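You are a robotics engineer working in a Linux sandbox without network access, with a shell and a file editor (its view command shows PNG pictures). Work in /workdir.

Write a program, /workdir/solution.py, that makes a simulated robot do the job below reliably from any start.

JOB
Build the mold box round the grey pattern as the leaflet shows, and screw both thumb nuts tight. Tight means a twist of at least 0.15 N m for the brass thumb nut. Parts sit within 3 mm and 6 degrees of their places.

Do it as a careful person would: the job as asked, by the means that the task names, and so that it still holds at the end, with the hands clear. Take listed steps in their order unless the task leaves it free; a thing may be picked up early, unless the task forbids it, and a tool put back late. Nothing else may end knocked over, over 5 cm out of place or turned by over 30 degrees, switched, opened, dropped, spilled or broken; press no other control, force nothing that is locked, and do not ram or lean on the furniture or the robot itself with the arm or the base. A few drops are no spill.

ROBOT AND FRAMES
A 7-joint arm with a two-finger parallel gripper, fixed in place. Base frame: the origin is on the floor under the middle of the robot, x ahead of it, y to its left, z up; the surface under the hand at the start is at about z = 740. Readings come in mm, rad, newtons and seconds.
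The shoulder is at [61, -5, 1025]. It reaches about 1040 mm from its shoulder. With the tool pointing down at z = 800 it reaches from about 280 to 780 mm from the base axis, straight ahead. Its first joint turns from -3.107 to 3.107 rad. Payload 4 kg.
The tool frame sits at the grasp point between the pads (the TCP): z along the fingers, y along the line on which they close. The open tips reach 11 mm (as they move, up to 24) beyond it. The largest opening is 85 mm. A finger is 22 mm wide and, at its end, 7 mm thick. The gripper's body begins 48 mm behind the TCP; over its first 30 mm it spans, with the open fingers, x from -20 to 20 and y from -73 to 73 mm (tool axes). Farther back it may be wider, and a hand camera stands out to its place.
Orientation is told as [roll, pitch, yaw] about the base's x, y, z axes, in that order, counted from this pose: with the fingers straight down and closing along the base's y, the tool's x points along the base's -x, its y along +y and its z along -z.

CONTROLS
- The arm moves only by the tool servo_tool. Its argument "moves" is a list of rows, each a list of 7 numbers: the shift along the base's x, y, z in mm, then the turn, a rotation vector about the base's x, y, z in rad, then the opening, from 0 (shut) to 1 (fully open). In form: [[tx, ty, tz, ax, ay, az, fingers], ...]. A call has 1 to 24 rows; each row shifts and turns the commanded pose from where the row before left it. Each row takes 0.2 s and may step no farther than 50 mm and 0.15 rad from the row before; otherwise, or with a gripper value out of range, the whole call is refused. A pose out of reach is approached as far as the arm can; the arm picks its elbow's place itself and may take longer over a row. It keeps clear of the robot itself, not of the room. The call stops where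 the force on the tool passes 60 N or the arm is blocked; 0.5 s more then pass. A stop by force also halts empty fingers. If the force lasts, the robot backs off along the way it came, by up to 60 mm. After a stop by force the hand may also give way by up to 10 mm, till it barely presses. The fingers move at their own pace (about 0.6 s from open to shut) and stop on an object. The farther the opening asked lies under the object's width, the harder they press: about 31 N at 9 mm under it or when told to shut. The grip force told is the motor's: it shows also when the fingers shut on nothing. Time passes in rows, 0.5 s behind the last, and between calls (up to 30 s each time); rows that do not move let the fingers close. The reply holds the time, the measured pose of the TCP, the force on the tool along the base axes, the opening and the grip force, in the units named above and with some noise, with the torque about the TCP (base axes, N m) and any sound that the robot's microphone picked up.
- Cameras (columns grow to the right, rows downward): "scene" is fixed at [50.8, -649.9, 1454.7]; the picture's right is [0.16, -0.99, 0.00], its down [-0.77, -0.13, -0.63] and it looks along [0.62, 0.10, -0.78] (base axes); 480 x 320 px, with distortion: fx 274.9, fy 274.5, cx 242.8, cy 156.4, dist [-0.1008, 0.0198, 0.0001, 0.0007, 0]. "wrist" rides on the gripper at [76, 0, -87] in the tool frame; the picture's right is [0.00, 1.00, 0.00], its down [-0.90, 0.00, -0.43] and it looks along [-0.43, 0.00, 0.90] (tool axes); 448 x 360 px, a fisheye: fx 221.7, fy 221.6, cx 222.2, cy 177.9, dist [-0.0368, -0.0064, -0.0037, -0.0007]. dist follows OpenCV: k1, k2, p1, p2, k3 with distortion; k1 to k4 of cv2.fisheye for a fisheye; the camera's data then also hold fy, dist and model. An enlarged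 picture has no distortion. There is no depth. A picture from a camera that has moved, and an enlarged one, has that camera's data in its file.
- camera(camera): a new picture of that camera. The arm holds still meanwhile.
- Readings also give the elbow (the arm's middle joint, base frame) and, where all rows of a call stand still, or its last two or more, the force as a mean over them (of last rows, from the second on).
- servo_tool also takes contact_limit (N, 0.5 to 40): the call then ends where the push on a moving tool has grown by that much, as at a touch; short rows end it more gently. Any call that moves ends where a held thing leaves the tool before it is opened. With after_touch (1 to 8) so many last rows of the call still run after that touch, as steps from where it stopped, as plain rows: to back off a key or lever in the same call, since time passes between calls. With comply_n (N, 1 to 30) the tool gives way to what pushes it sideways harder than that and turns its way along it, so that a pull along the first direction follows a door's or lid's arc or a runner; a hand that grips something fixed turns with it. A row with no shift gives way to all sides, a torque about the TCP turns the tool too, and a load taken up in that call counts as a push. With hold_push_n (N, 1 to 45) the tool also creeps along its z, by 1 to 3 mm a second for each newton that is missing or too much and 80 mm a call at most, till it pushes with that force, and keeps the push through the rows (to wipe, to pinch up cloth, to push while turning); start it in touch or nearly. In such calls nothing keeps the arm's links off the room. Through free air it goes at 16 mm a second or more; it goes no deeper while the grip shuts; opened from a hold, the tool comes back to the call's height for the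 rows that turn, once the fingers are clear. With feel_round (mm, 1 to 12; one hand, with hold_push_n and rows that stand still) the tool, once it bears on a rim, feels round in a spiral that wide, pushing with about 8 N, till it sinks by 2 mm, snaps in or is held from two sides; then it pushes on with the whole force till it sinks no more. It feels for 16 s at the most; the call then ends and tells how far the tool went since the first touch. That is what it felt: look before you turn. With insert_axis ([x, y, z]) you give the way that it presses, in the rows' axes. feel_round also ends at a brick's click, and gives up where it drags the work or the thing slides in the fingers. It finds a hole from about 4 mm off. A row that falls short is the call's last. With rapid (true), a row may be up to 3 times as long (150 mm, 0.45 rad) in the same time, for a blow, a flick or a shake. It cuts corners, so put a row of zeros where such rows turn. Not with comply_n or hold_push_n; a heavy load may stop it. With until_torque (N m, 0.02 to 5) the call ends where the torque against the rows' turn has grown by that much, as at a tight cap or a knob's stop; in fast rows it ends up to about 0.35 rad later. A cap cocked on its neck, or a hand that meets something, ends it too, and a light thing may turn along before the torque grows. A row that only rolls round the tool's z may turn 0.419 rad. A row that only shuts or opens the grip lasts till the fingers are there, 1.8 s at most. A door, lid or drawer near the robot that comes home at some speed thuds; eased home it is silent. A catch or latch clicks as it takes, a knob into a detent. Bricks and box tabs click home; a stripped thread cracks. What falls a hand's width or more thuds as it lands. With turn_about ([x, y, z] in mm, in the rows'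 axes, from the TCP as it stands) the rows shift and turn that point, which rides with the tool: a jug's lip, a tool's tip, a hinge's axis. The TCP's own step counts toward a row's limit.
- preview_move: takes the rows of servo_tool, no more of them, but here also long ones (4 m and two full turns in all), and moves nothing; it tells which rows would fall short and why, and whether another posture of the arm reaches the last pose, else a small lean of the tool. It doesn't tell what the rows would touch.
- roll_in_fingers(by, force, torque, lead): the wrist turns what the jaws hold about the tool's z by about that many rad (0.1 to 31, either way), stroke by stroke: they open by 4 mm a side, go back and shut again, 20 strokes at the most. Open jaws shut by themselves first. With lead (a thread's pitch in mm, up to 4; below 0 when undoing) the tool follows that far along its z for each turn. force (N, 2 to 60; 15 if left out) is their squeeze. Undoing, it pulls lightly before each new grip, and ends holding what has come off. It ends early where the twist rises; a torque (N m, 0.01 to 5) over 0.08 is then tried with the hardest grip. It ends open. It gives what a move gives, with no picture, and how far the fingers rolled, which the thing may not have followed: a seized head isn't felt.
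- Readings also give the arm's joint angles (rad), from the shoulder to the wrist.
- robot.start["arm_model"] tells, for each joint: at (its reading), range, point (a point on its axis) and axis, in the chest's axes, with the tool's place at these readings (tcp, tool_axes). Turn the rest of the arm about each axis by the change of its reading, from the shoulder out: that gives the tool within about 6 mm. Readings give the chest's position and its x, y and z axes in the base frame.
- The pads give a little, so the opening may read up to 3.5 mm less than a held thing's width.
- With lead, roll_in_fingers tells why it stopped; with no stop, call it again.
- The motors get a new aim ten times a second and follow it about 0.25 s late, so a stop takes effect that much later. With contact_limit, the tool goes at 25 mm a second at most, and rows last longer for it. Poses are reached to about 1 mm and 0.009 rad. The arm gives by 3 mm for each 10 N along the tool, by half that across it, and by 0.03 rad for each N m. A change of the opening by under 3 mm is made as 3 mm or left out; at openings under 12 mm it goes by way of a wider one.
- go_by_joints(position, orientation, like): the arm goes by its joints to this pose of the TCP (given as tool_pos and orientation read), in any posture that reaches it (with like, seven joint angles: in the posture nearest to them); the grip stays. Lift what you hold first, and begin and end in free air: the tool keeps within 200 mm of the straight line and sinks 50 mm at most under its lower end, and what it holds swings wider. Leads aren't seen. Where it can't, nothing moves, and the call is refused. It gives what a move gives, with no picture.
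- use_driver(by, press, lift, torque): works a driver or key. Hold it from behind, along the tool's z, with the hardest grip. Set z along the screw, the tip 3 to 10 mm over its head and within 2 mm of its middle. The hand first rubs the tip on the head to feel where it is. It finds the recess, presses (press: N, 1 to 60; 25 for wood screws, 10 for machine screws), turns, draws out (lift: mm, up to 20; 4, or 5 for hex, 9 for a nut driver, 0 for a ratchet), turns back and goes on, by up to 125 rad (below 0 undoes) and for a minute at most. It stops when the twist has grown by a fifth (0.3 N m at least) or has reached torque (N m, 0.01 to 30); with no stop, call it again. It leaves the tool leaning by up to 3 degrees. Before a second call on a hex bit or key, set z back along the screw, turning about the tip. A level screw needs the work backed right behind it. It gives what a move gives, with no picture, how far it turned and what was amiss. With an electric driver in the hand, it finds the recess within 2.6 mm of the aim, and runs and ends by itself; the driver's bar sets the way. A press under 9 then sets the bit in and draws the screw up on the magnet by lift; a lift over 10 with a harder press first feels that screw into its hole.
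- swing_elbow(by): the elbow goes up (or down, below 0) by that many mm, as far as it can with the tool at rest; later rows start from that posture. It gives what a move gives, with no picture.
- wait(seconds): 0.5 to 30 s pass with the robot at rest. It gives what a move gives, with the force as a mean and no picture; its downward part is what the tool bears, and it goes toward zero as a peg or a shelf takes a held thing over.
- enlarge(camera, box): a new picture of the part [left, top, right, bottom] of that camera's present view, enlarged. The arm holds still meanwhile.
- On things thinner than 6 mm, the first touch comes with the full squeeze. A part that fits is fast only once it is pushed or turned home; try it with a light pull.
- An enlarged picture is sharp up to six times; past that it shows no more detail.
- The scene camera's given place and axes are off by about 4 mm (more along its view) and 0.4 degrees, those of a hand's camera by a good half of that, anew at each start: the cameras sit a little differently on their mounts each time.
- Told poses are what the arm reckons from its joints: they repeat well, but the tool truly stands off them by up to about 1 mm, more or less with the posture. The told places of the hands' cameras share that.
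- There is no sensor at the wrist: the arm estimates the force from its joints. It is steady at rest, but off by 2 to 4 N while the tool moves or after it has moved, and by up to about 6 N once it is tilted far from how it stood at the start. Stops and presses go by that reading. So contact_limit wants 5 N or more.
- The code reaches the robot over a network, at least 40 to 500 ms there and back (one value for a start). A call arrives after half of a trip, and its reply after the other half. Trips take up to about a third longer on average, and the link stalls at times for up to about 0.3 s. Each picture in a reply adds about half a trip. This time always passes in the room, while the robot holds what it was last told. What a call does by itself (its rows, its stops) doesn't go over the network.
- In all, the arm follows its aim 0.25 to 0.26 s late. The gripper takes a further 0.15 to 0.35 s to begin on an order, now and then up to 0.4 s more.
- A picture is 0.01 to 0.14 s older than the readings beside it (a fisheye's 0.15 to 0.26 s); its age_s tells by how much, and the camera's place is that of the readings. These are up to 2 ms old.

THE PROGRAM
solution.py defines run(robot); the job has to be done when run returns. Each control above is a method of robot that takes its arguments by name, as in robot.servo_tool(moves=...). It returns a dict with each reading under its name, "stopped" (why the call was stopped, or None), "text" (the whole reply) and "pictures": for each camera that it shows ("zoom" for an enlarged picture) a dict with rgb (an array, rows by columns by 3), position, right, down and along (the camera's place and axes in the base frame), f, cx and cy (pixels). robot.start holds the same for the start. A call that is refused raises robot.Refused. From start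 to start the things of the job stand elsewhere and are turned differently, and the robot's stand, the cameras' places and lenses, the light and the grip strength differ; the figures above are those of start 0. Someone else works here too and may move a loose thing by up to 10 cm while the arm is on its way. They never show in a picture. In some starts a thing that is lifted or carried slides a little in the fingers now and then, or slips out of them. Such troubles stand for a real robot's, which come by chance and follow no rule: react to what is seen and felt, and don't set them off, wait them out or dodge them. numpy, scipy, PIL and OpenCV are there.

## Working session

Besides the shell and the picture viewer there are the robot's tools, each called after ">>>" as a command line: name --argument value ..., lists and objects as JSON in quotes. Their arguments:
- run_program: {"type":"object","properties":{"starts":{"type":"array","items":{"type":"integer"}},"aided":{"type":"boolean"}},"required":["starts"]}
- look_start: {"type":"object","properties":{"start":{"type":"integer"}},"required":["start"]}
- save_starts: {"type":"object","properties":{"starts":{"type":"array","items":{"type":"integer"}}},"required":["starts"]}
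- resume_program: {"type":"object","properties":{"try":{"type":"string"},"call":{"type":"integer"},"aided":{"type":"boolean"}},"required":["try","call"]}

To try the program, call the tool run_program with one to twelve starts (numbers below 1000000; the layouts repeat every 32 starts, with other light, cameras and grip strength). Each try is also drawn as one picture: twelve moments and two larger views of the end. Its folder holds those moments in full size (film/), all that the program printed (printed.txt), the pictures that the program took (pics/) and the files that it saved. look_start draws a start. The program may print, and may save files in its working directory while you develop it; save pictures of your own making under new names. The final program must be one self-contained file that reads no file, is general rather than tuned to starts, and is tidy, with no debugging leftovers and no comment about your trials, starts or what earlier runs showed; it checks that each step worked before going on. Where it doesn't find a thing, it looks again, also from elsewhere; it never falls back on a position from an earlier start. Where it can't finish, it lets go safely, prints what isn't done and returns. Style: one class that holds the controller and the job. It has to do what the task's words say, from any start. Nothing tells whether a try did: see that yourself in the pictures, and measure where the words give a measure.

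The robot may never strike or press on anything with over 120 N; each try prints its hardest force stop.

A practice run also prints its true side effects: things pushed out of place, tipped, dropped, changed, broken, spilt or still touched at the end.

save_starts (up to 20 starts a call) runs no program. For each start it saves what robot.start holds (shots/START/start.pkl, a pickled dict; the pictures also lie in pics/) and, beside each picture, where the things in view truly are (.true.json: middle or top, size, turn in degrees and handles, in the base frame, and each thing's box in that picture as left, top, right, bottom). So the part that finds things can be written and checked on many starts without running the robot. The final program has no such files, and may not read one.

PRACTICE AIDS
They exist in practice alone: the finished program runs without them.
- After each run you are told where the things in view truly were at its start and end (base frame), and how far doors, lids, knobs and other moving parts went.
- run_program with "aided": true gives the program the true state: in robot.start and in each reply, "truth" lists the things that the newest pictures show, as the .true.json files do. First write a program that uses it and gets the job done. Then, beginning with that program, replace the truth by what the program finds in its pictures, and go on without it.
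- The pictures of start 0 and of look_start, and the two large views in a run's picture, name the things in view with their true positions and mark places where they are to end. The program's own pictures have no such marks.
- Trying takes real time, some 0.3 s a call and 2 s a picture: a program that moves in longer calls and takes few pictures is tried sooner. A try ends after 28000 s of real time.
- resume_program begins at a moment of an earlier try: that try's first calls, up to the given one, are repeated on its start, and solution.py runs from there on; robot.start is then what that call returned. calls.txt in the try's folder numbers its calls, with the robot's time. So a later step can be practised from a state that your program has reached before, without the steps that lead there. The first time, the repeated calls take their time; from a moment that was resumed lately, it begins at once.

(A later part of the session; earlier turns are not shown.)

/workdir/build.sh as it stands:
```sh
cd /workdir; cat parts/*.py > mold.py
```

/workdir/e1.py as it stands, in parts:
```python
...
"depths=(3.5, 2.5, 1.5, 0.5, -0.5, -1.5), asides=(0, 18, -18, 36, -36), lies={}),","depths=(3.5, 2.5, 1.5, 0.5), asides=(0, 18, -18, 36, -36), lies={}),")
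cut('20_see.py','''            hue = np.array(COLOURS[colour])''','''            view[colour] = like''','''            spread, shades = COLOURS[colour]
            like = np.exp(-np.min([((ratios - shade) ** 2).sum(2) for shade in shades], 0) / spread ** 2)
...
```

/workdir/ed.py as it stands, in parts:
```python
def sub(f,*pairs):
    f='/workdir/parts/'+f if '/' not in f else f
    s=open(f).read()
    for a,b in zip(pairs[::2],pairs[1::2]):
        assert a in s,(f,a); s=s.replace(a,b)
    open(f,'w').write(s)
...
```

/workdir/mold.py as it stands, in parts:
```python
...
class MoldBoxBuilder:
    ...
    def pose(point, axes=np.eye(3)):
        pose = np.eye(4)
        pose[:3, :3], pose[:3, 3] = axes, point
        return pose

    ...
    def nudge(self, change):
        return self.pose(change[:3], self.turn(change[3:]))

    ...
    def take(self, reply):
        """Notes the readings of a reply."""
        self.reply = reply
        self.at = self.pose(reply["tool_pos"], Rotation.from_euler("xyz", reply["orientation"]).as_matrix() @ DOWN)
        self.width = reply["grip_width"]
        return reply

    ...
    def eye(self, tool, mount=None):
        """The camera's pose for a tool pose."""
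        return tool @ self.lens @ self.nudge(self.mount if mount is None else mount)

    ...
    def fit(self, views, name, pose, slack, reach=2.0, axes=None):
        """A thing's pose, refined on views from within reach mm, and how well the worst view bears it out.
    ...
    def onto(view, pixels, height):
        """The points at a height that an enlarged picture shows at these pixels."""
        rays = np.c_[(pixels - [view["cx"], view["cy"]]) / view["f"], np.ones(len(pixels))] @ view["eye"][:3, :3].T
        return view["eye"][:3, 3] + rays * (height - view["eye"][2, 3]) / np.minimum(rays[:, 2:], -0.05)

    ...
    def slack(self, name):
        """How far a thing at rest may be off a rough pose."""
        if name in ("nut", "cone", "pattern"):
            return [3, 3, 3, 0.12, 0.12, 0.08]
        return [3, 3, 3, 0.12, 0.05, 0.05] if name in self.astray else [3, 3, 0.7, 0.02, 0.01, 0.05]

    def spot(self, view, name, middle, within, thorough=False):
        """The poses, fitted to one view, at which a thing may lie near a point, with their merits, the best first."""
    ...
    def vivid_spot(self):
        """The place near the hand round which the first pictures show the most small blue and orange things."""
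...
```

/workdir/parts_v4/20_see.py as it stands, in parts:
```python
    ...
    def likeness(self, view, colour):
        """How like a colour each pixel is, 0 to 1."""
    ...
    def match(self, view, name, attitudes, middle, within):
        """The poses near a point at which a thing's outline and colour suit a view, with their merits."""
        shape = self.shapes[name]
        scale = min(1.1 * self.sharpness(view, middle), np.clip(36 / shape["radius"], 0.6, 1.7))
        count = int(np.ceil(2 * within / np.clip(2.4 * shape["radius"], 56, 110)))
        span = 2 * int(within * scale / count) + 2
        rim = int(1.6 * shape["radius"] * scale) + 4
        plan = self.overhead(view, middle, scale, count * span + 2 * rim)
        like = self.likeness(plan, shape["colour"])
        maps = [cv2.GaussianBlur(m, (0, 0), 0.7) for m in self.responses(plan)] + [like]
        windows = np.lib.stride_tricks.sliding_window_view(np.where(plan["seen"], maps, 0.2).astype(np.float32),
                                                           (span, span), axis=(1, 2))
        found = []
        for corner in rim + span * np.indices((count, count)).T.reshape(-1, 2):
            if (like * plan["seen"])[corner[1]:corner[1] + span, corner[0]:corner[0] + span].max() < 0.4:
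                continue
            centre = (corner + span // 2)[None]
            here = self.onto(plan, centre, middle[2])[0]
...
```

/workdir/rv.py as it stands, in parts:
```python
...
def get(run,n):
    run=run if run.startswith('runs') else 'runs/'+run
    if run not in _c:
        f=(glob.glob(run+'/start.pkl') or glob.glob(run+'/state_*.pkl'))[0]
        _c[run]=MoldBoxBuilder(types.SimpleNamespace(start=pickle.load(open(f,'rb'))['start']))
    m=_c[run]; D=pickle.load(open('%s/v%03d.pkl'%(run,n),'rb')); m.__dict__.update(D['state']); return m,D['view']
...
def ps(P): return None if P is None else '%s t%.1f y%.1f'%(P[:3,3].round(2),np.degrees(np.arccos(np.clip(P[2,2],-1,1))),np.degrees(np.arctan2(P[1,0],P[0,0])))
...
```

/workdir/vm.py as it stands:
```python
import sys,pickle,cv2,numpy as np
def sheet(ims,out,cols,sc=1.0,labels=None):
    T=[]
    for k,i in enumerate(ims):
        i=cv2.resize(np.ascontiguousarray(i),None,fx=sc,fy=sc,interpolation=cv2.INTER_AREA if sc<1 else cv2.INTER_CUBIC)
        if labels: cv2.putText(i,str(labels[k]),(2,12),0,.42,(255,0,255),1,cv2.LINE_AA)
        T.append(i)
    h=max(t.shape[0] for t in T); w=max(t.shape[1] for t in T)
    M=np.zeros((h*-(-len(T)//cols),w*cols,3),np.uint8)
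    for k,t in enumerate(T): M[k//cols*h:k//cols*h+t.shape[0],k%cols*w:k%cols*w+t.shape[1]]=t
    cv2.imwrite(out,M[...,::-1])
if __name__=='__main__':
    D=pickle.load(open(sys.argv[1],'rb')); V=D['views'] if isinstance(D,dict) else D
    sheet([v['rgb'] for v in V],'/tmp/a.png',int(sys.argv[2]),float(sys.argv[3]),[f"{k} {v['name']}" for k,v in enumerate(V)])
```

View /tmp/a.png

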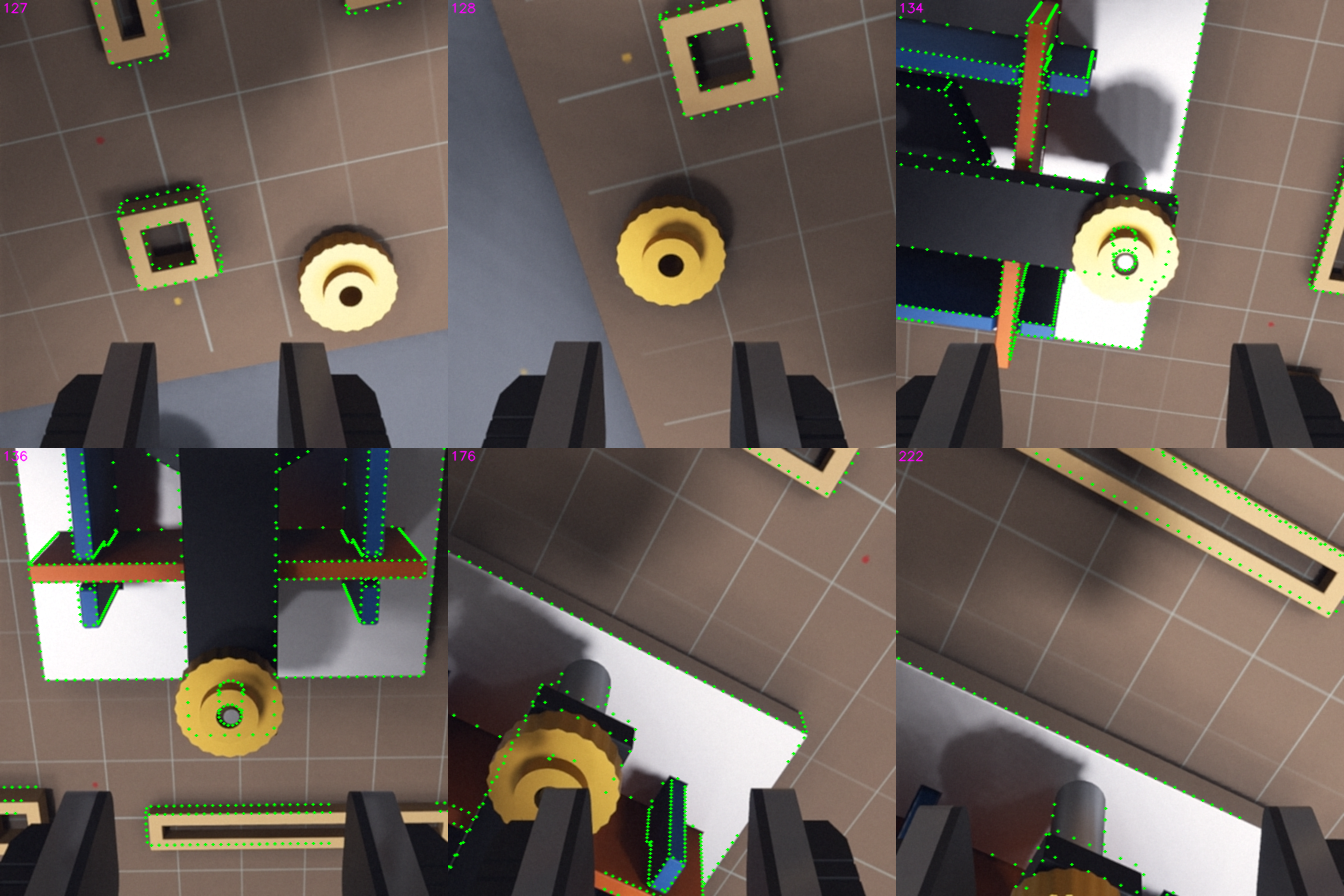

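```bash
cd /workdir; cat > t29.py <<'E'
from rv import *
for ids,c in (((127,128),[-127.3,-528.6,750.8]),((134,136),None),((142,144),None),((121,122),[-107.8,-544.1,755.3])):
    vs=[get('025_start102',i)[1] for i in ids]; m=get('025_start102',ids[1])[0]
    P=m.pose(c) if c else m.base@m.pose([72.3,-.5,52.2])
    for nv in (1,2):
        V=vs[:nv]
        a,ma=m.fit(V,'nut',P,m.slack('nut'))
        b,mb=m.fit(V,'nut',P@m.nudge([0,0,5,np.pi,0,0]),m.slack('nut'))
        print(ids,nv,ps(a),'%.2f'%ma,'|',ps(b),'%.2f'%mb)
        print('   spot',[(ps(p),round(q,2)) for p,q in m.spot(V[-1],'nut',P[:3,3],27,True)[:5]])
E
OMP_NUM_THREADS=1 python t29.py; grep -n "did not get\|nowhere" runs/025_start106/log.txt runs/025_start99/log.txt | cut -c1-150
```

```text
(127, 128) 1 [-127.29 -528.66  750.86] t0.9 y-0.0 0.67 | [-127.3  -528.7   755.74] t178.6 y0.0 0.73
   spot [('[-127.16 -532.26  760.16] t149.4 y24.9', np.float64(0.56)), ('[-126.91 -532.09  759.84] t149.3 y-23.9', np.float64(0.53)), ('[-127.75 -523.51  753.03] t54.6 y3.1', np.float64(0.41)), ('[-127.76 -522.79  751.16] t52.4 y2.2', np.float64(0.39)), ('[-114.92 -528.62  762.19] t87.3 y64.4', np.float64(0.34))]
(127, 128) 2 [-127.33 -528.55  750.76] t0.8 y0.2 0.65 | [-127.3  -528.58  755.63] t178.9 y0.4 0.71
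   spot [('[-127.81 -528.34  754.49] t178.0 y51.3', np.float64(0.72)), ('[-124.   -529.43  760.87] t153.3 y81.3', np.float64(0.58)), ('[-130.89 -527.48  744.5 ] t10.3 y0.3', np.float64(0.44)), ('[-117.82 -533.23  750.58] t39.0 y2.5', np.float64(0.26)), ('[-118.19 -533.59  749.96] t41.1 y8.0', np.float64(0.25))]
(134, 136) 1 [  -2.3  -637.46  817.01] t0.9 y-179.9 0.81 | [  -2.27 -637.49  821.89] t178.9 y180.0 0.74
   spot [('[  -3.1  -613.75  773.9 ] t25.2 y-2.1', np.float64(0.53)), ('[  -2.76 -613.85  773.65] t27.5 y-3.1', np.float64(0.49)), ('[  -9.89 -615.08  773.48] t27.7 y2.0', np.float64(0.48)), ('[  -7.37 -622.32  775.16] t30.0 y1.6', np.float64(0.47)), ('[  -9.63 -614.82  773.47] t24.0 y2.2', np.float64(0.4))]
(134, 136) 2 [  -2.18 -637.59  816.98] t0.6 y179.8 0.73 | [  -2.13 -637.6   821.94] t178.8 y179.9 0.75
   spot [('[ -23.1  -633.31  777.66] t157.4 y84.2', np.float64(0.49)), ('[ -23.79 -640.02  777.16] t150.8 y-165.4', np.float64(0.49)), ('[ -35.44 -636.39  758.33] t28.6 y0.9', np.float64(0.47)), ('[ -25.25 -640.24  773.93] t24.2 y-2.7', np.float64(0.46)), ('[ -26.19 -639.88  773.23] t25.4 y-2.3', np.float64(0.45))]
(142, 144) 1 [  -1.75 -638.36  816.63] t0.8 y-179.7 0.71 | [  -1.72 -638.41  821.57] t178.9 y180.0 0.73
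   spot [('[  -4.14 -615.5   771.53] t0.6 y0.0', np.float64(0.54)), ('[  -1.7  -615.84  773.53] t26.7 y-3.2', np.float64(0.49)), ('[  -2.19 -615.46  773.84] t26.1 y-2.6', np.float64(0.49)), ('[  -4.37 -616.07  773.32] t14.4 y0.9', np.float64(0.49)), ('[  -8.42 -616.68  773.42] t22.5 y2.0', np.float64(0.47))]
(142, 144) 2 [  -1.68 -638.57  816.94] t0.5 y-180.0 0.71 | [  -1.62 -638.59  821.94] t179.0 y179.6 0.74
   spot [('[ -26.45 -637.58  773.99] t28.2 y0.9', np.float64(0.54)), ('[ -24.66 -634.44  773.65] t22.9 y3.1', np.float64(0.5)), ('[ -22.89 -634.71  776.85] t152.7 y136.9', np.float64(0.46)), ('[ -24.64 -634.39  773.68] t25.1 y2.2', np.float64(0.46)), ('[ -25.52 -638.08  773.23] t14.7 y-0.4', np.float64(0.43))]
(121, 122) 1 [-107.88 -544.03  756.12] t0.7 y0.1 0.85 | [-107.82 -544.05  761.08] t179.3 y0.1 0.61
   spot [('[-107.85 -543.9   755.95] t1.2 y0.1', np.float64(0.84)), ('[-108.08 -542.91  753.69] t1.7 y0.4', np.float64(0.78)), ('[-108.52 -538.25  747.78] t16.0 y0.3', np.float64(0.56)), ('[ -81.66 -545.71  752.17] t65.4 y1.7', np.float64(0.26)), ('[ -96.47 -546.19  754.52] t101.7 y18.8', np.float64(0.22))]
(121, 122) 2 [-107.8  -544.14  756.19] t0.4 y0.0 0.85 | [-107.74 -544.17  761.26] t179.4 y0.0 0.60
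   spot [('[-107.9  -544.26  756.01] t1.4 y-0.1', np.float64(0.85)), ('[-114.58 -543.26  746.86] t21.1 y2.6', np.float64(0.55)), ('[-114.06 -544.88  748.34] t21.7 y-1.1', np.float64(0.54)), ('[-114.66 -544.98  747.61] t25.5 y-2.0', np.float64(0.54)), ('[-114.14 -543.33  748.54] t25.3 y0.4', np.float64(0.54))]
runs/025_start106/log.txt:267: 646 1155 !!! While trying to put in nut 2: the arm did not get to where it should.
runs/025_start106/log.txt:278: 659 1176 !!! While trying to put in nut 2: the arm did not get to where it should.
runs/025_start106/log.txt:289: 672 1198 !!! While trying to put in nut 2: the arm did not get to where it should.
runs/025_start106/log.txt:300: 685 1218 !!! While trying to put in nut 2: the arm did not get to where it should.
runs/025_start106/log.txt:311: 698 1244 !!! While trying to put in nut 2: the arm did not get to where it should.
runs/025_start99/log.txt:3:  20   59 !!! While trying to find the base: the base is nowhere to be seen.
```

```bash
cd /workdir; sed -n 385,470p runs/025_start102/log.txt | grep -v "^ *[0-9]* *[0-9]* base " | cut -c1-230; echo; sed -n 250,282p runs/025_start106/log.txt | cut -c1-260;  sed -n 303,330p runs/025_start106/log.txt | cut -c1-260; echo; head -8 runs/025_start99/log.txt | cut -c1-260
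```

```text
 864 1505   stop touch [-3.0, -640.3, 855.0] [0.5, -1.0, 1.0]
 865 1507 grip 272 [-1.23  0.08 19.36] ax [-6. -4.] 0.89 ERR [ 0.03 -0.02  0.36] y-0.0 tilt 0
 866 1507   <servo_tool> ['the tool went since the first touch: [0.6, 1.5, -0.1]'] [-2.6, -638.9, 854.7]
 867 1527   stop touch [-2.1, -639.0, 854.7] [2.2, -1.9, 0.7]
 868 1528 grip 273 [-1.17  0.14 19.08] ax [ 1. -4.] 0.89 ERR [0.02 0.23 0.39] y0.0 tilt 0
 869 1528   <servo_tool> ['the tool went since the first touch: [1.2, 2.3, 0.0]'] [-1.0, -636.8, 854.8]
 870 1547   stop touch [1.3, -637.7, 854.8] [2.0, -2.8, 1.4]
 871 1549 grip 274 [-1.18  0.13 18.96] ax [ 4. -5.] 0.88 ERR [-0.26 -0.12  0.17] y0.0 tilt 0
 871 1549 lower False nut [3.99 2.42 7.57]
 875 1555 grip 275 [-1.07  0.13 18.79] ax [ 8. -5.] 0.88 ERR [0.5  0.39 0.2 ] y0.0 tilt 0
 879 1560 grip 277 [-1.33  0.13 19.09] ax [11. -5.] 0.91 ERR [-0.06 -0.11  0.2 ] y-0.0 tilt 0
 888 1571 align 4 [ 0.1  -0.51 -0.17] 3.6 mrad roll 3.24 str -80
 889 1571   stop touch [-2.8, -640.5, 854.5] [1.2, -1.3, 0.2]
 890 1572 grip 279 [-1.37  0.13 19.13] ax [12. -5.] 0.88 ERR [-0.65 -0.15  0.64] y-0.0 tilt 0
 891 1572   <servo_tool> ['the tool went since the first touch: [14.8, -2.1, -0.2]'] [11.8, -642.7, 854.3]
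 892 1584   stop touch [12.0, -641.8, 854.2] [0.5, -2.9, 0.6]
 893 1585 grip 280 [-1.27  0.11 18.75] ax [15. -5.] 0.90 ERR [-0.09  0.02  0.57] y0.0 tilt 0
 894 1585   <servo_tool> ['the tool went since the first touch: [12.5, -0.7, -7.6]', 'stopped in row 2: it sank and bears again, or is held from two sides; the commanded pose is now the measured one'] [24.5, -642.4, 846.5]
 895 1603 lower True nut [27.42 -2.94 -0.63]
 897 1606 === build nut 04:39:44
 902 1612 examine nut [281, 283] onbase [44.4  4.5 57.9] t0.4 y179.3 0.78 ERR [-0.21 -0.32  0.16] y0.0 tilt 0 1s
 902 1612 plan 0.03 [  24.8 -643.5  842.5] t179.6 y-46.1 roll 3.96 str -76 28 41 True grip [ 0.   0.  20.3] t180.0 y-45.0 0.1s
 908 1621 picked w 27.2 [-0.3 -0.  24.4] t179.5 y-45.1
 910 1623   stop in row 4: the held thing left the tool; the commande [16.4, -642.4, 884.1] [1.9, -0.9, -0.2]
 910 1624 !!! While trying to put in nut 1: the nut slipped out of the fingers.
 910 1624 recover
 912 1627 === build bar 04:40:05
 917 1632 examine bar [285, 287] onbase [ 0.4 -0.3 44.6] t0.3 y179.7 0.59 ERR [-0.09 -0.13 -1.14] y0.3 tilt 0 1s
 917 1632 === build nut 04:40:09
 924 1644 examine FAILED nut 291 [  16. -642.  784.] 0.22 3s
 932 1654 examine FAILED nut 296 [   4. -638.  774.] 0.36 1s
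 941 1667 examine FAILED nut 301 [  35. -646.  774.] 0.60 2s
 947 1679 examine FAILED nut 304 [ 491. -743.  748.] 0.30 2s
 953 1691 examine FAILED nut 307 [ 166. -848.  751.] 0.43 2s
 965 1707 survey {'pattern': [[509, -654], [474, -586]], 'blue wall': [], 'orange wall': [], 'bar': [], 'nut': [[-9, -632], [26, -645], [-32, -844]], 'cone': [[-55, -461], [-63, -850], [489, -731]]}
 972 1732 examine FAILED nut 317 [  -9. -632.  774.] 0.41 3s
 981 1746 examine FAILED nut 322 [ -11. -636.  774.] 0.32 3s
 988 1757 examine FAILED nut 326 [  24. -648.  774.] 0.31 2s
 995 1768 examine FAILED nut 330 [  26. -645.  774.] 0.15 2s
 997 1771 examine FAILED nut 331 [ -32. -844.  749.] 0.38 1s
1009 1786 survey {'pattern': [[509, -654], [474, -586]], 'blue wall': [], 'orange wall': [], 'bar': [], 'nut': [[-7, -662], [21, -638], [-11, -629]], 'cone': [[-55, -461], [0, -486], [477, -735]]}
1016 1811 examine FAILED nut 341 [  -7. -662.  774.] 0.31 3s
1025 1826 examine FAILED nut 346 [  24. -641.  774.] 0.62 3s
1032 1837 examine FAILED nut 350 [ -10. -628.  774.] 0.42 3s
1039 1848 examine FAILED nut 354 [  21. -638.  774.] 0.44 2s
1046 1859 examine FAILED nut 358 [ -11. -629.  774.] 0.44 2s
1058 1874 survey {'pattern': [[509, -654], [474, -586]], 'blue wall': [], 'orange wall': [], 'bar': [], 'nut': [[9, -638], [-19, -653], [-21, -626]], 'cone': [[-52, -461], [191, -849], [481, -747]]}
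1063 1891 examine nut [365, 367] onbase [62.2 -7.9 12.3] t20.2 y-178.3 0.58 ERR [ 10.68   6.84 -45.4 ] y-0.0 tilt 180 1s
1063 1891 plan 0.96 [   9.7 -637.9  800.9] t164.1 y178.8 roll 1.58 str -10 28 35 True grip [ 0.4  0.  25.3] t171.0 y180.0 6.8s
1066 1903 !!! While trying to put in nut 1: the nut is no longer where it was.
1066 1903 recover
1068 1906 === build nut 04:43:49
1075 1916 examine FAILED nut 372 [   8. -631.  777.] 0.49 2s
1084 1930 examine FAILED nut 377 [  18. -646.  772.] 0.00 2s
1091 1940 examine FAILED nut 381 [ -15. -635.  774.] 0.38 2s
1093 1942 examine FAILED nut 382 [ -19. -653.  774.] 0.15 0s
1099 1953 examine FAILED nut 385 [ -21. -626.  774.] 0.35 3s
1111 1968 survey {'pattern': [[509, -654], [474, -586]], 'blue wall': [], 'orange wall': [], 'bar': [], 'nut': [[-10, -633], [26, -644], [495, -741]], 'cone': [[-55, -462], [-20, -852], [500, -748]]}
1118 1993 examine FAILED nut 395 [ -10. -633.  774.] 0.45 2s
1127 2008 examine FAILED nut 400 [  -6. -633.  774.] 0.36 3s
1134 2020 examine FAILED nut 404 [  24. -645.  774.] 0.48 2s

 618 1113 grip 173 [ 0.8   0.1  18.52] ax [-1. -1.] 0.88 
 619 1113 base 174 [638.02 120.01] 89.99 0.75 
 627 1124 align 4 [-0.76  0.02 -0.19] 7.6 mrad roll 3.09 str -110
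 628 1124   stop touch [636.7, 191.9, 847.1] [1.3, 1.3, 1.4]
 628 1127 lower True nut [-0.56  0.02 -0.49]
 630 1130 === build nut 04:22:27
 633 1131 base 176 [637.94 120.24] 90.16 0.72 
 635 1135 examine nut [175, 177] onbase [72.3 -0.1 64. ] t0.3 y-75.1 0.87  1s
 635 1135 === build nut 04:22:32
 639 1143 examine nut [178, 179] [487.2 -53.5 747.1] t180.0 y51.2 0.67  1s
 640 1143 plan 8.06 [473.8 -58.7 763.7] t126.0 y21.2 roll 4.20 str -488 28 41 False grip [-5.   0.  21.4] t54.0 y-44.5 0.6s
 641 1143   <servo_tool> ['out of reach, approached as far as the arm can: row 9 (row 9: joint 4 at its end (1 is at the shoulder); short by 5.0 mm and 0.07 rad)'] [429.5, -78.1, 870.1]
 642 1147   <swing_elbow> ['out of reach, approached as far as the arm can: row 1'] [429.6, -78.1, 869.9]
 643 1150   <servo_tool> ['out of reach, approached as far as the arm can: row 1 (row 1: joint 4 at its end (1 is at the shoulder); short by 9.0 mm and 0.122 rad)'] [429.6, -78.3, 869.9]
 644 1151   <swing_elbow> ['out of reach, approached as far as the arm can: row 1'] [429.5, -78.2, 869.8]
 645 1152   <servo_tool> ['out of reach, approached as far as the arm can: row 1 (row 1: joint 4 at its end (1 is at the shoulder); short by 8.0 mm and 0.122 rad)'] [429.2, -78.3, 869.8]
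 646 1154   <swing_elbow> ['out of reach, approached as far as the arm can: row 1'] [429.4, -78.6, 870.0]
 646 1155 !!! While trying to put in nut 2: the arm did not get to where it should.
 646 1155 recover
 648 1158 === build nut 04:22:44
 652 1165 examine nut [180, 181] [487.1 -53.2 747.1] t180.0 y51.8 0.61  1s
 653 1165 plan 8.07 [473.8 -58.6 763.7] t126.0 y21.8 roll 4.22 str -486 28 41 False grip [-5.  -0.  21.4] t54.0 y-44.5 0.5s
 654 1165   <servo_tool> ['out of reach, approached as far as the arm can: row 12 (row 12: joint 4 at its end (1 is at the shoulder); short by 3.0 mm and 0.052 rad)'] [427.9, -80.6, 870.1]
 655 1170   <swing_elbow> ['out of reach, approached as far as the arm can: row 1'] [427.8, -80.2, 870.0]
 656 1171   <servo_tool> ['out of reach, approached as far as the arm can: row 1 (row 1: joint 4 at its end (1 is at the shoulder); short by 6.0 mm and 0.122 rad)'] [427.8, -80.4, 870.0]
 657 1172   <swing_elbow> ['out of reach, approached as far as the arm can: row 1'] [428.1, -80.4, 870.1]
 658 1174   <servo_tool> ['out of reach, approached as far as the arm can: row 1 (row 1: joint 4 at its end (1 is at the shoulder); short by 6.0 mm and 0.122 rad)'] [427.7, -80.7, 869.8]
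 659 1174   <swing_elbow> ['out of reach, approached as far as the arm can: row 1'] [427.7, -80.5, 869.7]
 659 1176 !!! While trying to put in nut 2: the arm did not get to where it should.
 659 1176 recover
 661 1178 === build nut 04:22:56
 665 1185 examine nut [182, 183] [487.1 -53.3 747.1] t180.0 y52.0 0.61  1s
 666 1185 plan 8.08 [473.8 -58.7 763.7] t126.0 y22.0 roll 4.22 str -485 28 41 False grip [-5.   0.  21.4] t54.0 y-44.5 0.5s
 691 1228 examine nut [186, 187] [487.1 -53.4 747.1] t180.0 y-51.5 0.61  2s
 692 1228 plan 8.08 [473.9 -59.1 763.7] t126.0 y23.5 roll 4.26 str -479 28 41 False grip [-5.   0.  21.4] t54.0 y81.0 0.6s
 693 1228   <servo_tool> ['out of reach, approached as far as the arm can: row 18 (row 18: joint 4 at its end (1 is at the shoulder); short by 44.0 mm and 0.087 rad)'] [423.0, -85.5, 871.0]
 694 1236   <swing_elbow> ['out of reach, approached as far as the arm can: row 1'] [423.0, -85.7, 871.0]
 695 1239   <servo_tool> ['out of reach, approached as far as the arm can: row 1 (row 1: joint 4 at its end (1 is at the shoulder); short by 39.0 mm and 0.087 rad)'] [422.9, -85.8, 870.2]
 696 1240   <swing_elbow> ['out of reach, approached as far as the arm can: row 1'] [422.9, -85.7, 870.2]
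 697 1241   <servo_tool> ['out of reach, approached as far as the arm can: row 1 (row 1: joint 4 at its end (1 is at the shoulder); short by 42.0 mm and 0.087 rad)'] [423.0, -85.5, 869.0]
 698 1242   <swing_elbow> ['out of reach, approached as far as the arm can: row 1'] [422.9, -85.6, 869.0]
 698 1244 !!! While trying to put in nut 2: the arm did not get to where it should.
 698 1244 recover
 700 1246 === build nut 04:23:30
 704 1253 examine nut [188, 189] [487.  -53.3 747.1] t180.0 y-50.0 0.63  2s
 705 1253 plan 8.06 [474.  -59.4 763.7] t126.0 y25.0 roll 4.30 str -473 28 41 False grip [-5.  -0.  21.4] t54.0 y81.0 0.7s
 710 1266   stop touch [475.0, -59.5, 762.0] [-0.6, 2.3, 1.7]
 713 1272 picked w 27.2 [-5.5  0.  20.2] t54.3 y81.3
 714 1272   <preview_move> ['would fall short: row 5, 6, 7, 8, 9, 10, 11 (row 5: joint 4 at its end (1 is at the shoulder); short by 16.0 mm and 0.122 rad; another posture of the arm reaches the last'] None
 715 1272   <preview_move> ['would fall short: row 5, 6, 7, 8, 9, 10, 11 (row 5: joint 4 at its end (1 is at the shoulder); short by 16.0 mm and 0.122 rad; another posture of the arm reaches the last'] None
 716 1272   <preview_move> ['would fall short: row 5, 6, 7, 8, 9, 10, 11, 12 (row 5: joint 4 at its end (1 is at the shoulder); short by 8.0 mm and 0.07 rad; another posture of the arm reaches the la'] None
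 717 1272   <preview_move> ['would fall short: row 5, 6, 7, 8, 9, 10, 11 (row 5: joint 4 at its end (1 is at the shoulder); short by 8.0 mm and 0.07 rad; another posture of the arm reaches the last p'] None
 717 1272 plan 6.02 [524.5  26.4 779.9] t178.1 y-20.0 roll 2.76 str -269 28 41 False grip [ 2.5  0.  16.8] t90.0 y90.0 0.4s
 719 1272 plan 1.31 [ 451.1 -161.8  765.2] t126.0 y22.5 roll 4.58 str -406 28 41 True grip [ 1.5  0.  20.9] t144.0 y102.2 0.4s
 720 1272 rest at [ 467.  -154.   754.1] t90.0 y-65.0 2.4s
 722 1281 grip 191 [-6.02  0.14 19.17] ax [-851.   -2.] 0.83 ERR [ 0.5  -0.33 -1.81] y-0.0 tilt 86
 724 1284   stop touch [482.0, -146.7, 768.0] [1.2, 0.9, 1.7]
 726 1290 === build nut 04:24:03
 730 1297 examine nut [192, 193] [ 466.9 -153.9  754.1] t90.0 y-64.6 0.80 ERR [-0.11  0.1   0.1 ] y0.0 tilt 90 1s
 731 1297 plan 1.32 [ 451.  -161.8  765.2] t126.0 y22.8 roll 4.59 str -404 28 41 True grip [ 1.5 -0.  20.9] t144.0 y102.2 0.4s
 737 1311 picked w 27.2 [ 0.8 -0.  18.7] t143.9 y102.4

   0    0 FAULTS {'blue wall', 'orange wall'}
   2    1   <go_by_joints> [] [-211.6, -310.6, 1056.9]
  20   59 !!! While trying to find the base: the base is nowhere to be seen.
  20   59 recover
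  24   65   <go_by_joints> [] [-500.1, -205.2, 1123.7]
  26   70 find_base [-157. -707.  765.] [  18.9 -637.9  765. ] t0.0 y0.2
  35   91   stop touch [21.3, -637.9, 784.8] [0.0, 0.3, 0.8]
  36   96 calibrated [  20.7 -637.7  765. ] t0.1 y0.2 table 739.97 [-0.14 -0.83  1.32 -3.82  2.09  1.2 ] [-0.02 -0.02] ERR [ 0.71  0.3  -0.03] y0.2 tilt 0
```

```bash
cd /workdir; OMP_NUM_THREADS=1 python rv.py 025_start99 5 0.55 1r 2r 3r 4r 5r 6r 7r 8r 9r 10r; cat > t30.py <<'E'
from rv import *
import cv2
for i in range(1,10):
    m,v=get('025_start99',i); print(i,v['tool'][:3,3].round(), m.onto(v,np.array([[224,224.]]),765).round())
m,v=get('025_start99',1)
S=m.robot.start; m.take(S); print(S['tool_pos'],m.vivid_spot())
cv2.imwrite('/tmp/b.png',np.hstack([cv2.resize(S['pictures']['scene']['rgb'],(540,360)),S['pictures']['wrist']['rgb']])[...,::-1])
E
OMP_NUM_THREADS=1 python t30.py
```

```text
1 [  44. -670. 1087.] [[ -26. -735.  765.]]
2 [  48. -600. 1094.] [[ -21. -602.  765.]]
3 [ 283. -557. 1094.] [[ 219. -586.  765.]]
4 [-185. -547. 1093.] [[-249. -524.  765.]]
5 [ 483. -426. 1093.] [[ 438. -475.  765.]]
6 [-377. -408. 1094.] [[-429. -361.  765.]]
7 [ 617. -226. 1093.] [[ 590. -288.  765.]]
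8 [-500. -206. 1094.] [[-533. -143.  765.]]
9 [-120. -649. 1086.] [[-205. -694.  765.]]
[-211.4, -311.0, 1057.0] [  24.9 -735.1  765. ]
```

View /tmp/a.png

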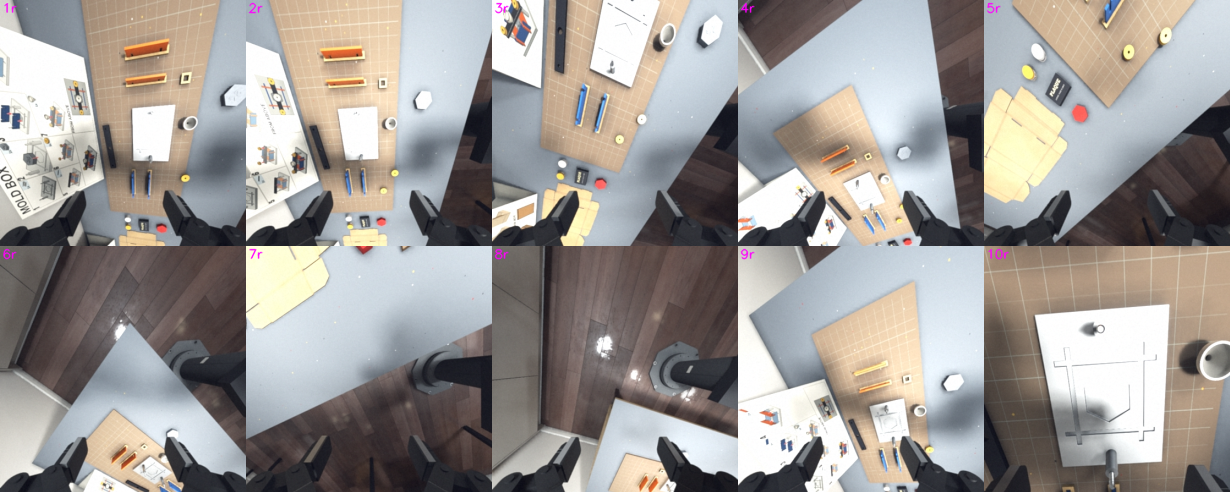

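View /tmp/b.png

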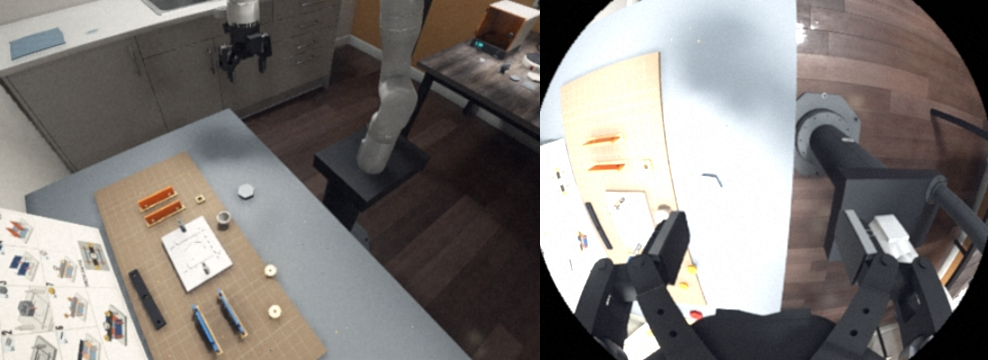

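```bash
cd /workdir; cat > t30.py <<'E'
from rv import *
import glob
for i,c in ((1,[25,-735,765]),(2,[40,-600,765]),(3,[270,-560,765]),(4,[-190,-550,765]),(5,[480,-430,765]),(9,[-157,-707,765])):
    m,v=get('025_start99',i); print(i,[(ps(p),round(float(q),2)) for p,q in m.spot(v,'base',np.array(c,float),270)[:4]])
for r in sorted(glob.glob('runs/02[25]_*'))+sorted(glob.glob('runs/018*')):
    try: m,v=get(r,1)
    except Exception as e: continue
    S=m.robot.start; at=m.at; m.take(S); c=m.vivid_spot()
    f=m.spot(v,'base',c,270)
    far=[q for p,q in f if np.linalg.norm((p-f[0][0])[:2,3])>30]
    print(r,'%.2f'%f[0][1],'next %.2f'%(far[0] if far else 0))
E
OMP_NUM_THREADS=1 python t30.py
```

```text
1 [('[-189.88 -653.22  764.85] t2.3 y90.1', 0.44), ('[-190.35 -677.98  764.86] t1.3 y89.4', 0.41), ('[-190.02 -680.64  764.56] t2.3 y90.0', 0.38), ('[-189.94 -631.73  764.77] t2.2 y90.0', 0.38)]
2 [('[-189.63 -651.68  764.9 ] t2.4 y90.4', 0.35), ('[  18.3  -638.95  765.81] t0.3 y0.3', 0.35), ('[  18.33 -638.9   765.82] t0.3 y-179.8', 0.35), ('[  18.27 -639.01  765.79] t0.3 y0.4', 0.35)]
3 [('[ 235.65 -737.94  764.9 ] t0.4 y90.2', 0.38), ('[ 112.66 -773.89  764.55] t0.9 y-0.4', 0.36), ('[ 112.35 -772.9   764.77] t0.6 y178.7', 0.31), ('[ 211.57 -722.99  764.46] t1.1 y90.0', 0.31)]
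4 [('[  18.57 -637.04  765.38] t0.8 y0.5', 0.5), ('[  18.55 -637.02  765.39] t0.8 y-179.6', 0.49), ('[  18.58 -637.07  765.36] t0.8 y0.6', 0.49), ('[  26.06 -765.83  764.9 ] t0.4 y1.0', 0.27)]
5 [('[ 319.08 -569.21  765.27] t1.3 y0.2', 0.35), ('[ 283.57 -199.36  765.14] t0.2 y0.2', 0.33), ('[ 283.58 -198.91  764.98] t0.3 y-179.9', 0.33), ('[ 343.16 -593.21  765.17] t0.5 y90.4', 0.31)]
9 [('[  18.92 -637.94  765.58] t0.4 y0.2', 0.63), ('[  18.91 -637.95  765.58] t0.4 y0.2', 0.63), ('[  18.91 -637.95  765.57] t0.4 y0.3', 0.63), ('[-129.83 -890.27  764.83] t0.6 y179.7', 0.3)]
runs/022_start64 0.62 next 0.27
runs/022_start65 0.61 next 0.35
runs/022_start68 0.65 next 0.40
runs/022_start69 0.57 next 0.25
runs/022_start71 0.64 next 0.35
runs/022_start72 0.59 next 0.38
runs/022_start76 0.65 next 0.39
runs/022_start77 0.58 next 0.29
runs/025_start102 0.63 next 0.39
runs/025_start106 0.63 next 0.38
runs/025_start107 0.60 next 0.33
runs/025_start72 0.61 next 0.38
runs/025_start76 0.65 next 0.39
runs/025_start77 0.56 next 0.31
runs/025_start98 0.64 next 0.41
runs/025_start99 0.45 next 0.38
runs/018_start11 0.61 next 0.33
runs/018_start14 0.76 next 0.36
runs/018_start15 0.54 next 0.27
runs/018_start3 0.59 next 0.31
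runs/018_start38 0.73 next 0.37
runs/018_start46 0.68 next 0.32
runs/018_start47 0.51 next 0.27
runs/018_start6 0.63 next 0.39
```

```bash
cd /workdir; cat ed.py; cat > e10.py <<'E'
from ed import *
sub('20_see.py','''like = self.likeness(plan, shape["colour"])
        maps''','''like = self.likeness(plan, shape["colour"] or "grey")
        maps''')
E
python e10.py; sh build.sh; cat >> t30.py <<'E'
    L=open(r+'/log.txt').read()
    import re
    for i in range(2,14):
        m,v=get(r,i)
        if m.calibrated: break
    n=i; b=m.base; mt=m.mount
    out=[]
    for i in range(n-3,n):
        _,v=get(r,i); m.base=b; m.mount=mt; v['eye']=m.eye(v['tool']); out.append(round(float(m.fit([v],'base',b,[.5,.5,.5,.002,.002,.01])[1]),2))
    print('     close',out)
E
OMP_NUM_THREADS=1 python t30.py | paste - - | cut -c1-330
```

```text
def sub(f,*pairs):
    f='/workdir/parts/'+f if '/' not in f else f
    s=open(f).read()
    for a,b in zip(pairs[::2],pairs[1::2]):
        assert a in s,(f,a); s=s.replace(a,b)
    open(f,'w').write(s)
def cut(f,a,b,new):
    f='/workdir/parts/'+f
    s=open(f).read(); i=s.index(a); j=s.index(b,i+1) if b else len(s)
    open(f,'w').write(s[:i]+new+s[j:])
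1 [('[  18.32 -638.4   766.07] t0.4 y0.1', 0.38), ('[  18.32 -638.38  766.07] t0.4 y0.0', 0.38), ('[  83.09 -902.6   764.89] t0.3 y1.8', 0.29), ('[  37.6  -903.62  764.93] t0.2 y1.4', 0.28)]	2 [('[  18.28 -638.87  765.81] t0.3 y-179.8', 0.35), ('[  18.26 -638.95  765.8 ] t0.3 y0.3', 0.35), ('[  18.22 -638.97  765.78] t0.4 y0.4',
3 [('[  19.86 -639.93  765.86] t0.8 y-0.1', 0.46), ('[  19.84 -639.96  765.83] t0.7 y-0.1', 0.46), ('[ 481.64 -689.73  764.96] t0.8 y1.0', 0.25), ('[ 458.74 -666.19  765.22] t2.9 y90.1', 0.23)]	4 [('[  18.46 -636.96  765.46] t0.8 y0.4', 0.5), ('[  18.47 -636.99  765.45] t0.8 y0.5', 0.5), ('[  18.47 -636.93  765.48] t0.8 y-179.6'
5 [('[ 470.9  -665.56  764.94] t0.2 y90.3', 0.19), ('[ 465.86 -627.26  765.09] t0.2 y90.3', 0.18), ('[ 471.16 -684.74  765.03] t0.1 y90.0', 0.17), ('[ 468.13 -628.26  765.06] t0.6 y92.7', 0.17)]	9 [('[  18.62 -637.92  765.78] t0.4 y0.2', 0.63), ('[  19.05 -637.95  765.51] t0.4 y-179.9', 0.63), ('[  19.03 -637.96  765.51] t0.4 y0
runs/022_start64 0.62 next 0.27	     close [0.82, 0.77, 0.81]
runs/022_start65 0.61 next 0.29	     close [0.79, 0.82, 0.84]
runs/022_start68 0.65 next 0.32	     close [0.77, 0.82, 0.82]
runs/022_start69 0.58 next 0.25	     close [0.8, 0.79, 0.79]
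runs/022_start71 0.64 next 0.35	     close [0.82, 0.82, 0.82]
runs/022_start72 0.59 next 0.34	     close [0.79, 0.81, 0.83]
runs/022_start76 0.65 next 0.29	     close [0.76, 0.81, 0.83]
runs/022_start77 0.58 next 0.25	     close [0.79, 0.73, 0.75]
runs/025_start102 0.63 next 0.27	     close [0.76, 0.79, 0.8]
runs/025_start106 0.63 next 0.31	     close [0.78, 0.82, 0.85]
runs/025_start107 0.60 next 0.29	     close [0.8, 0.79, 0.8]
runs/025_start72 0.61 next 0.34	     close [0.81, 0.79, 0.83]
runs/025_start76 0.65 next 0.31	     close [0.78, 0.81, 0.84]
runs/025_start77 0.56 next 0.23	     close [0.79, 0.73, 0.74]
runs/025_start98 0.64 next 0.41	     close [0.86, 0.81, 0.84]
runs/025_start99 0.38 next 0.29	     close [0.7, 0.68, 0.73]
runs/018_start11 0.61 next 0.27	     close [0.77, 0.78, 0.8]
runs/018_start14 0.76 next 0.34	     close [0.83, 0.84, 0.82]
runs/018_start15 0.54 next 0.27	     close [0.78, 0.82, 0.82]
runs/018_start3 0.59 next 0.26	     close [0.71, 0.78, 0.76]
runs/018_start38 0.73 next 0.28	     close [0.82, 0.79, 0.82]
runs/018_start46 0.68 next 0.29	     close [0.78, 0.78, 0.81]
runs/018_start47 0.51 next 0.27	     close [0.74, 0.76, 0.76]
runs/018_start6 0.63 next 0.27	     close [0.78, 0.8, 0.81]
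```

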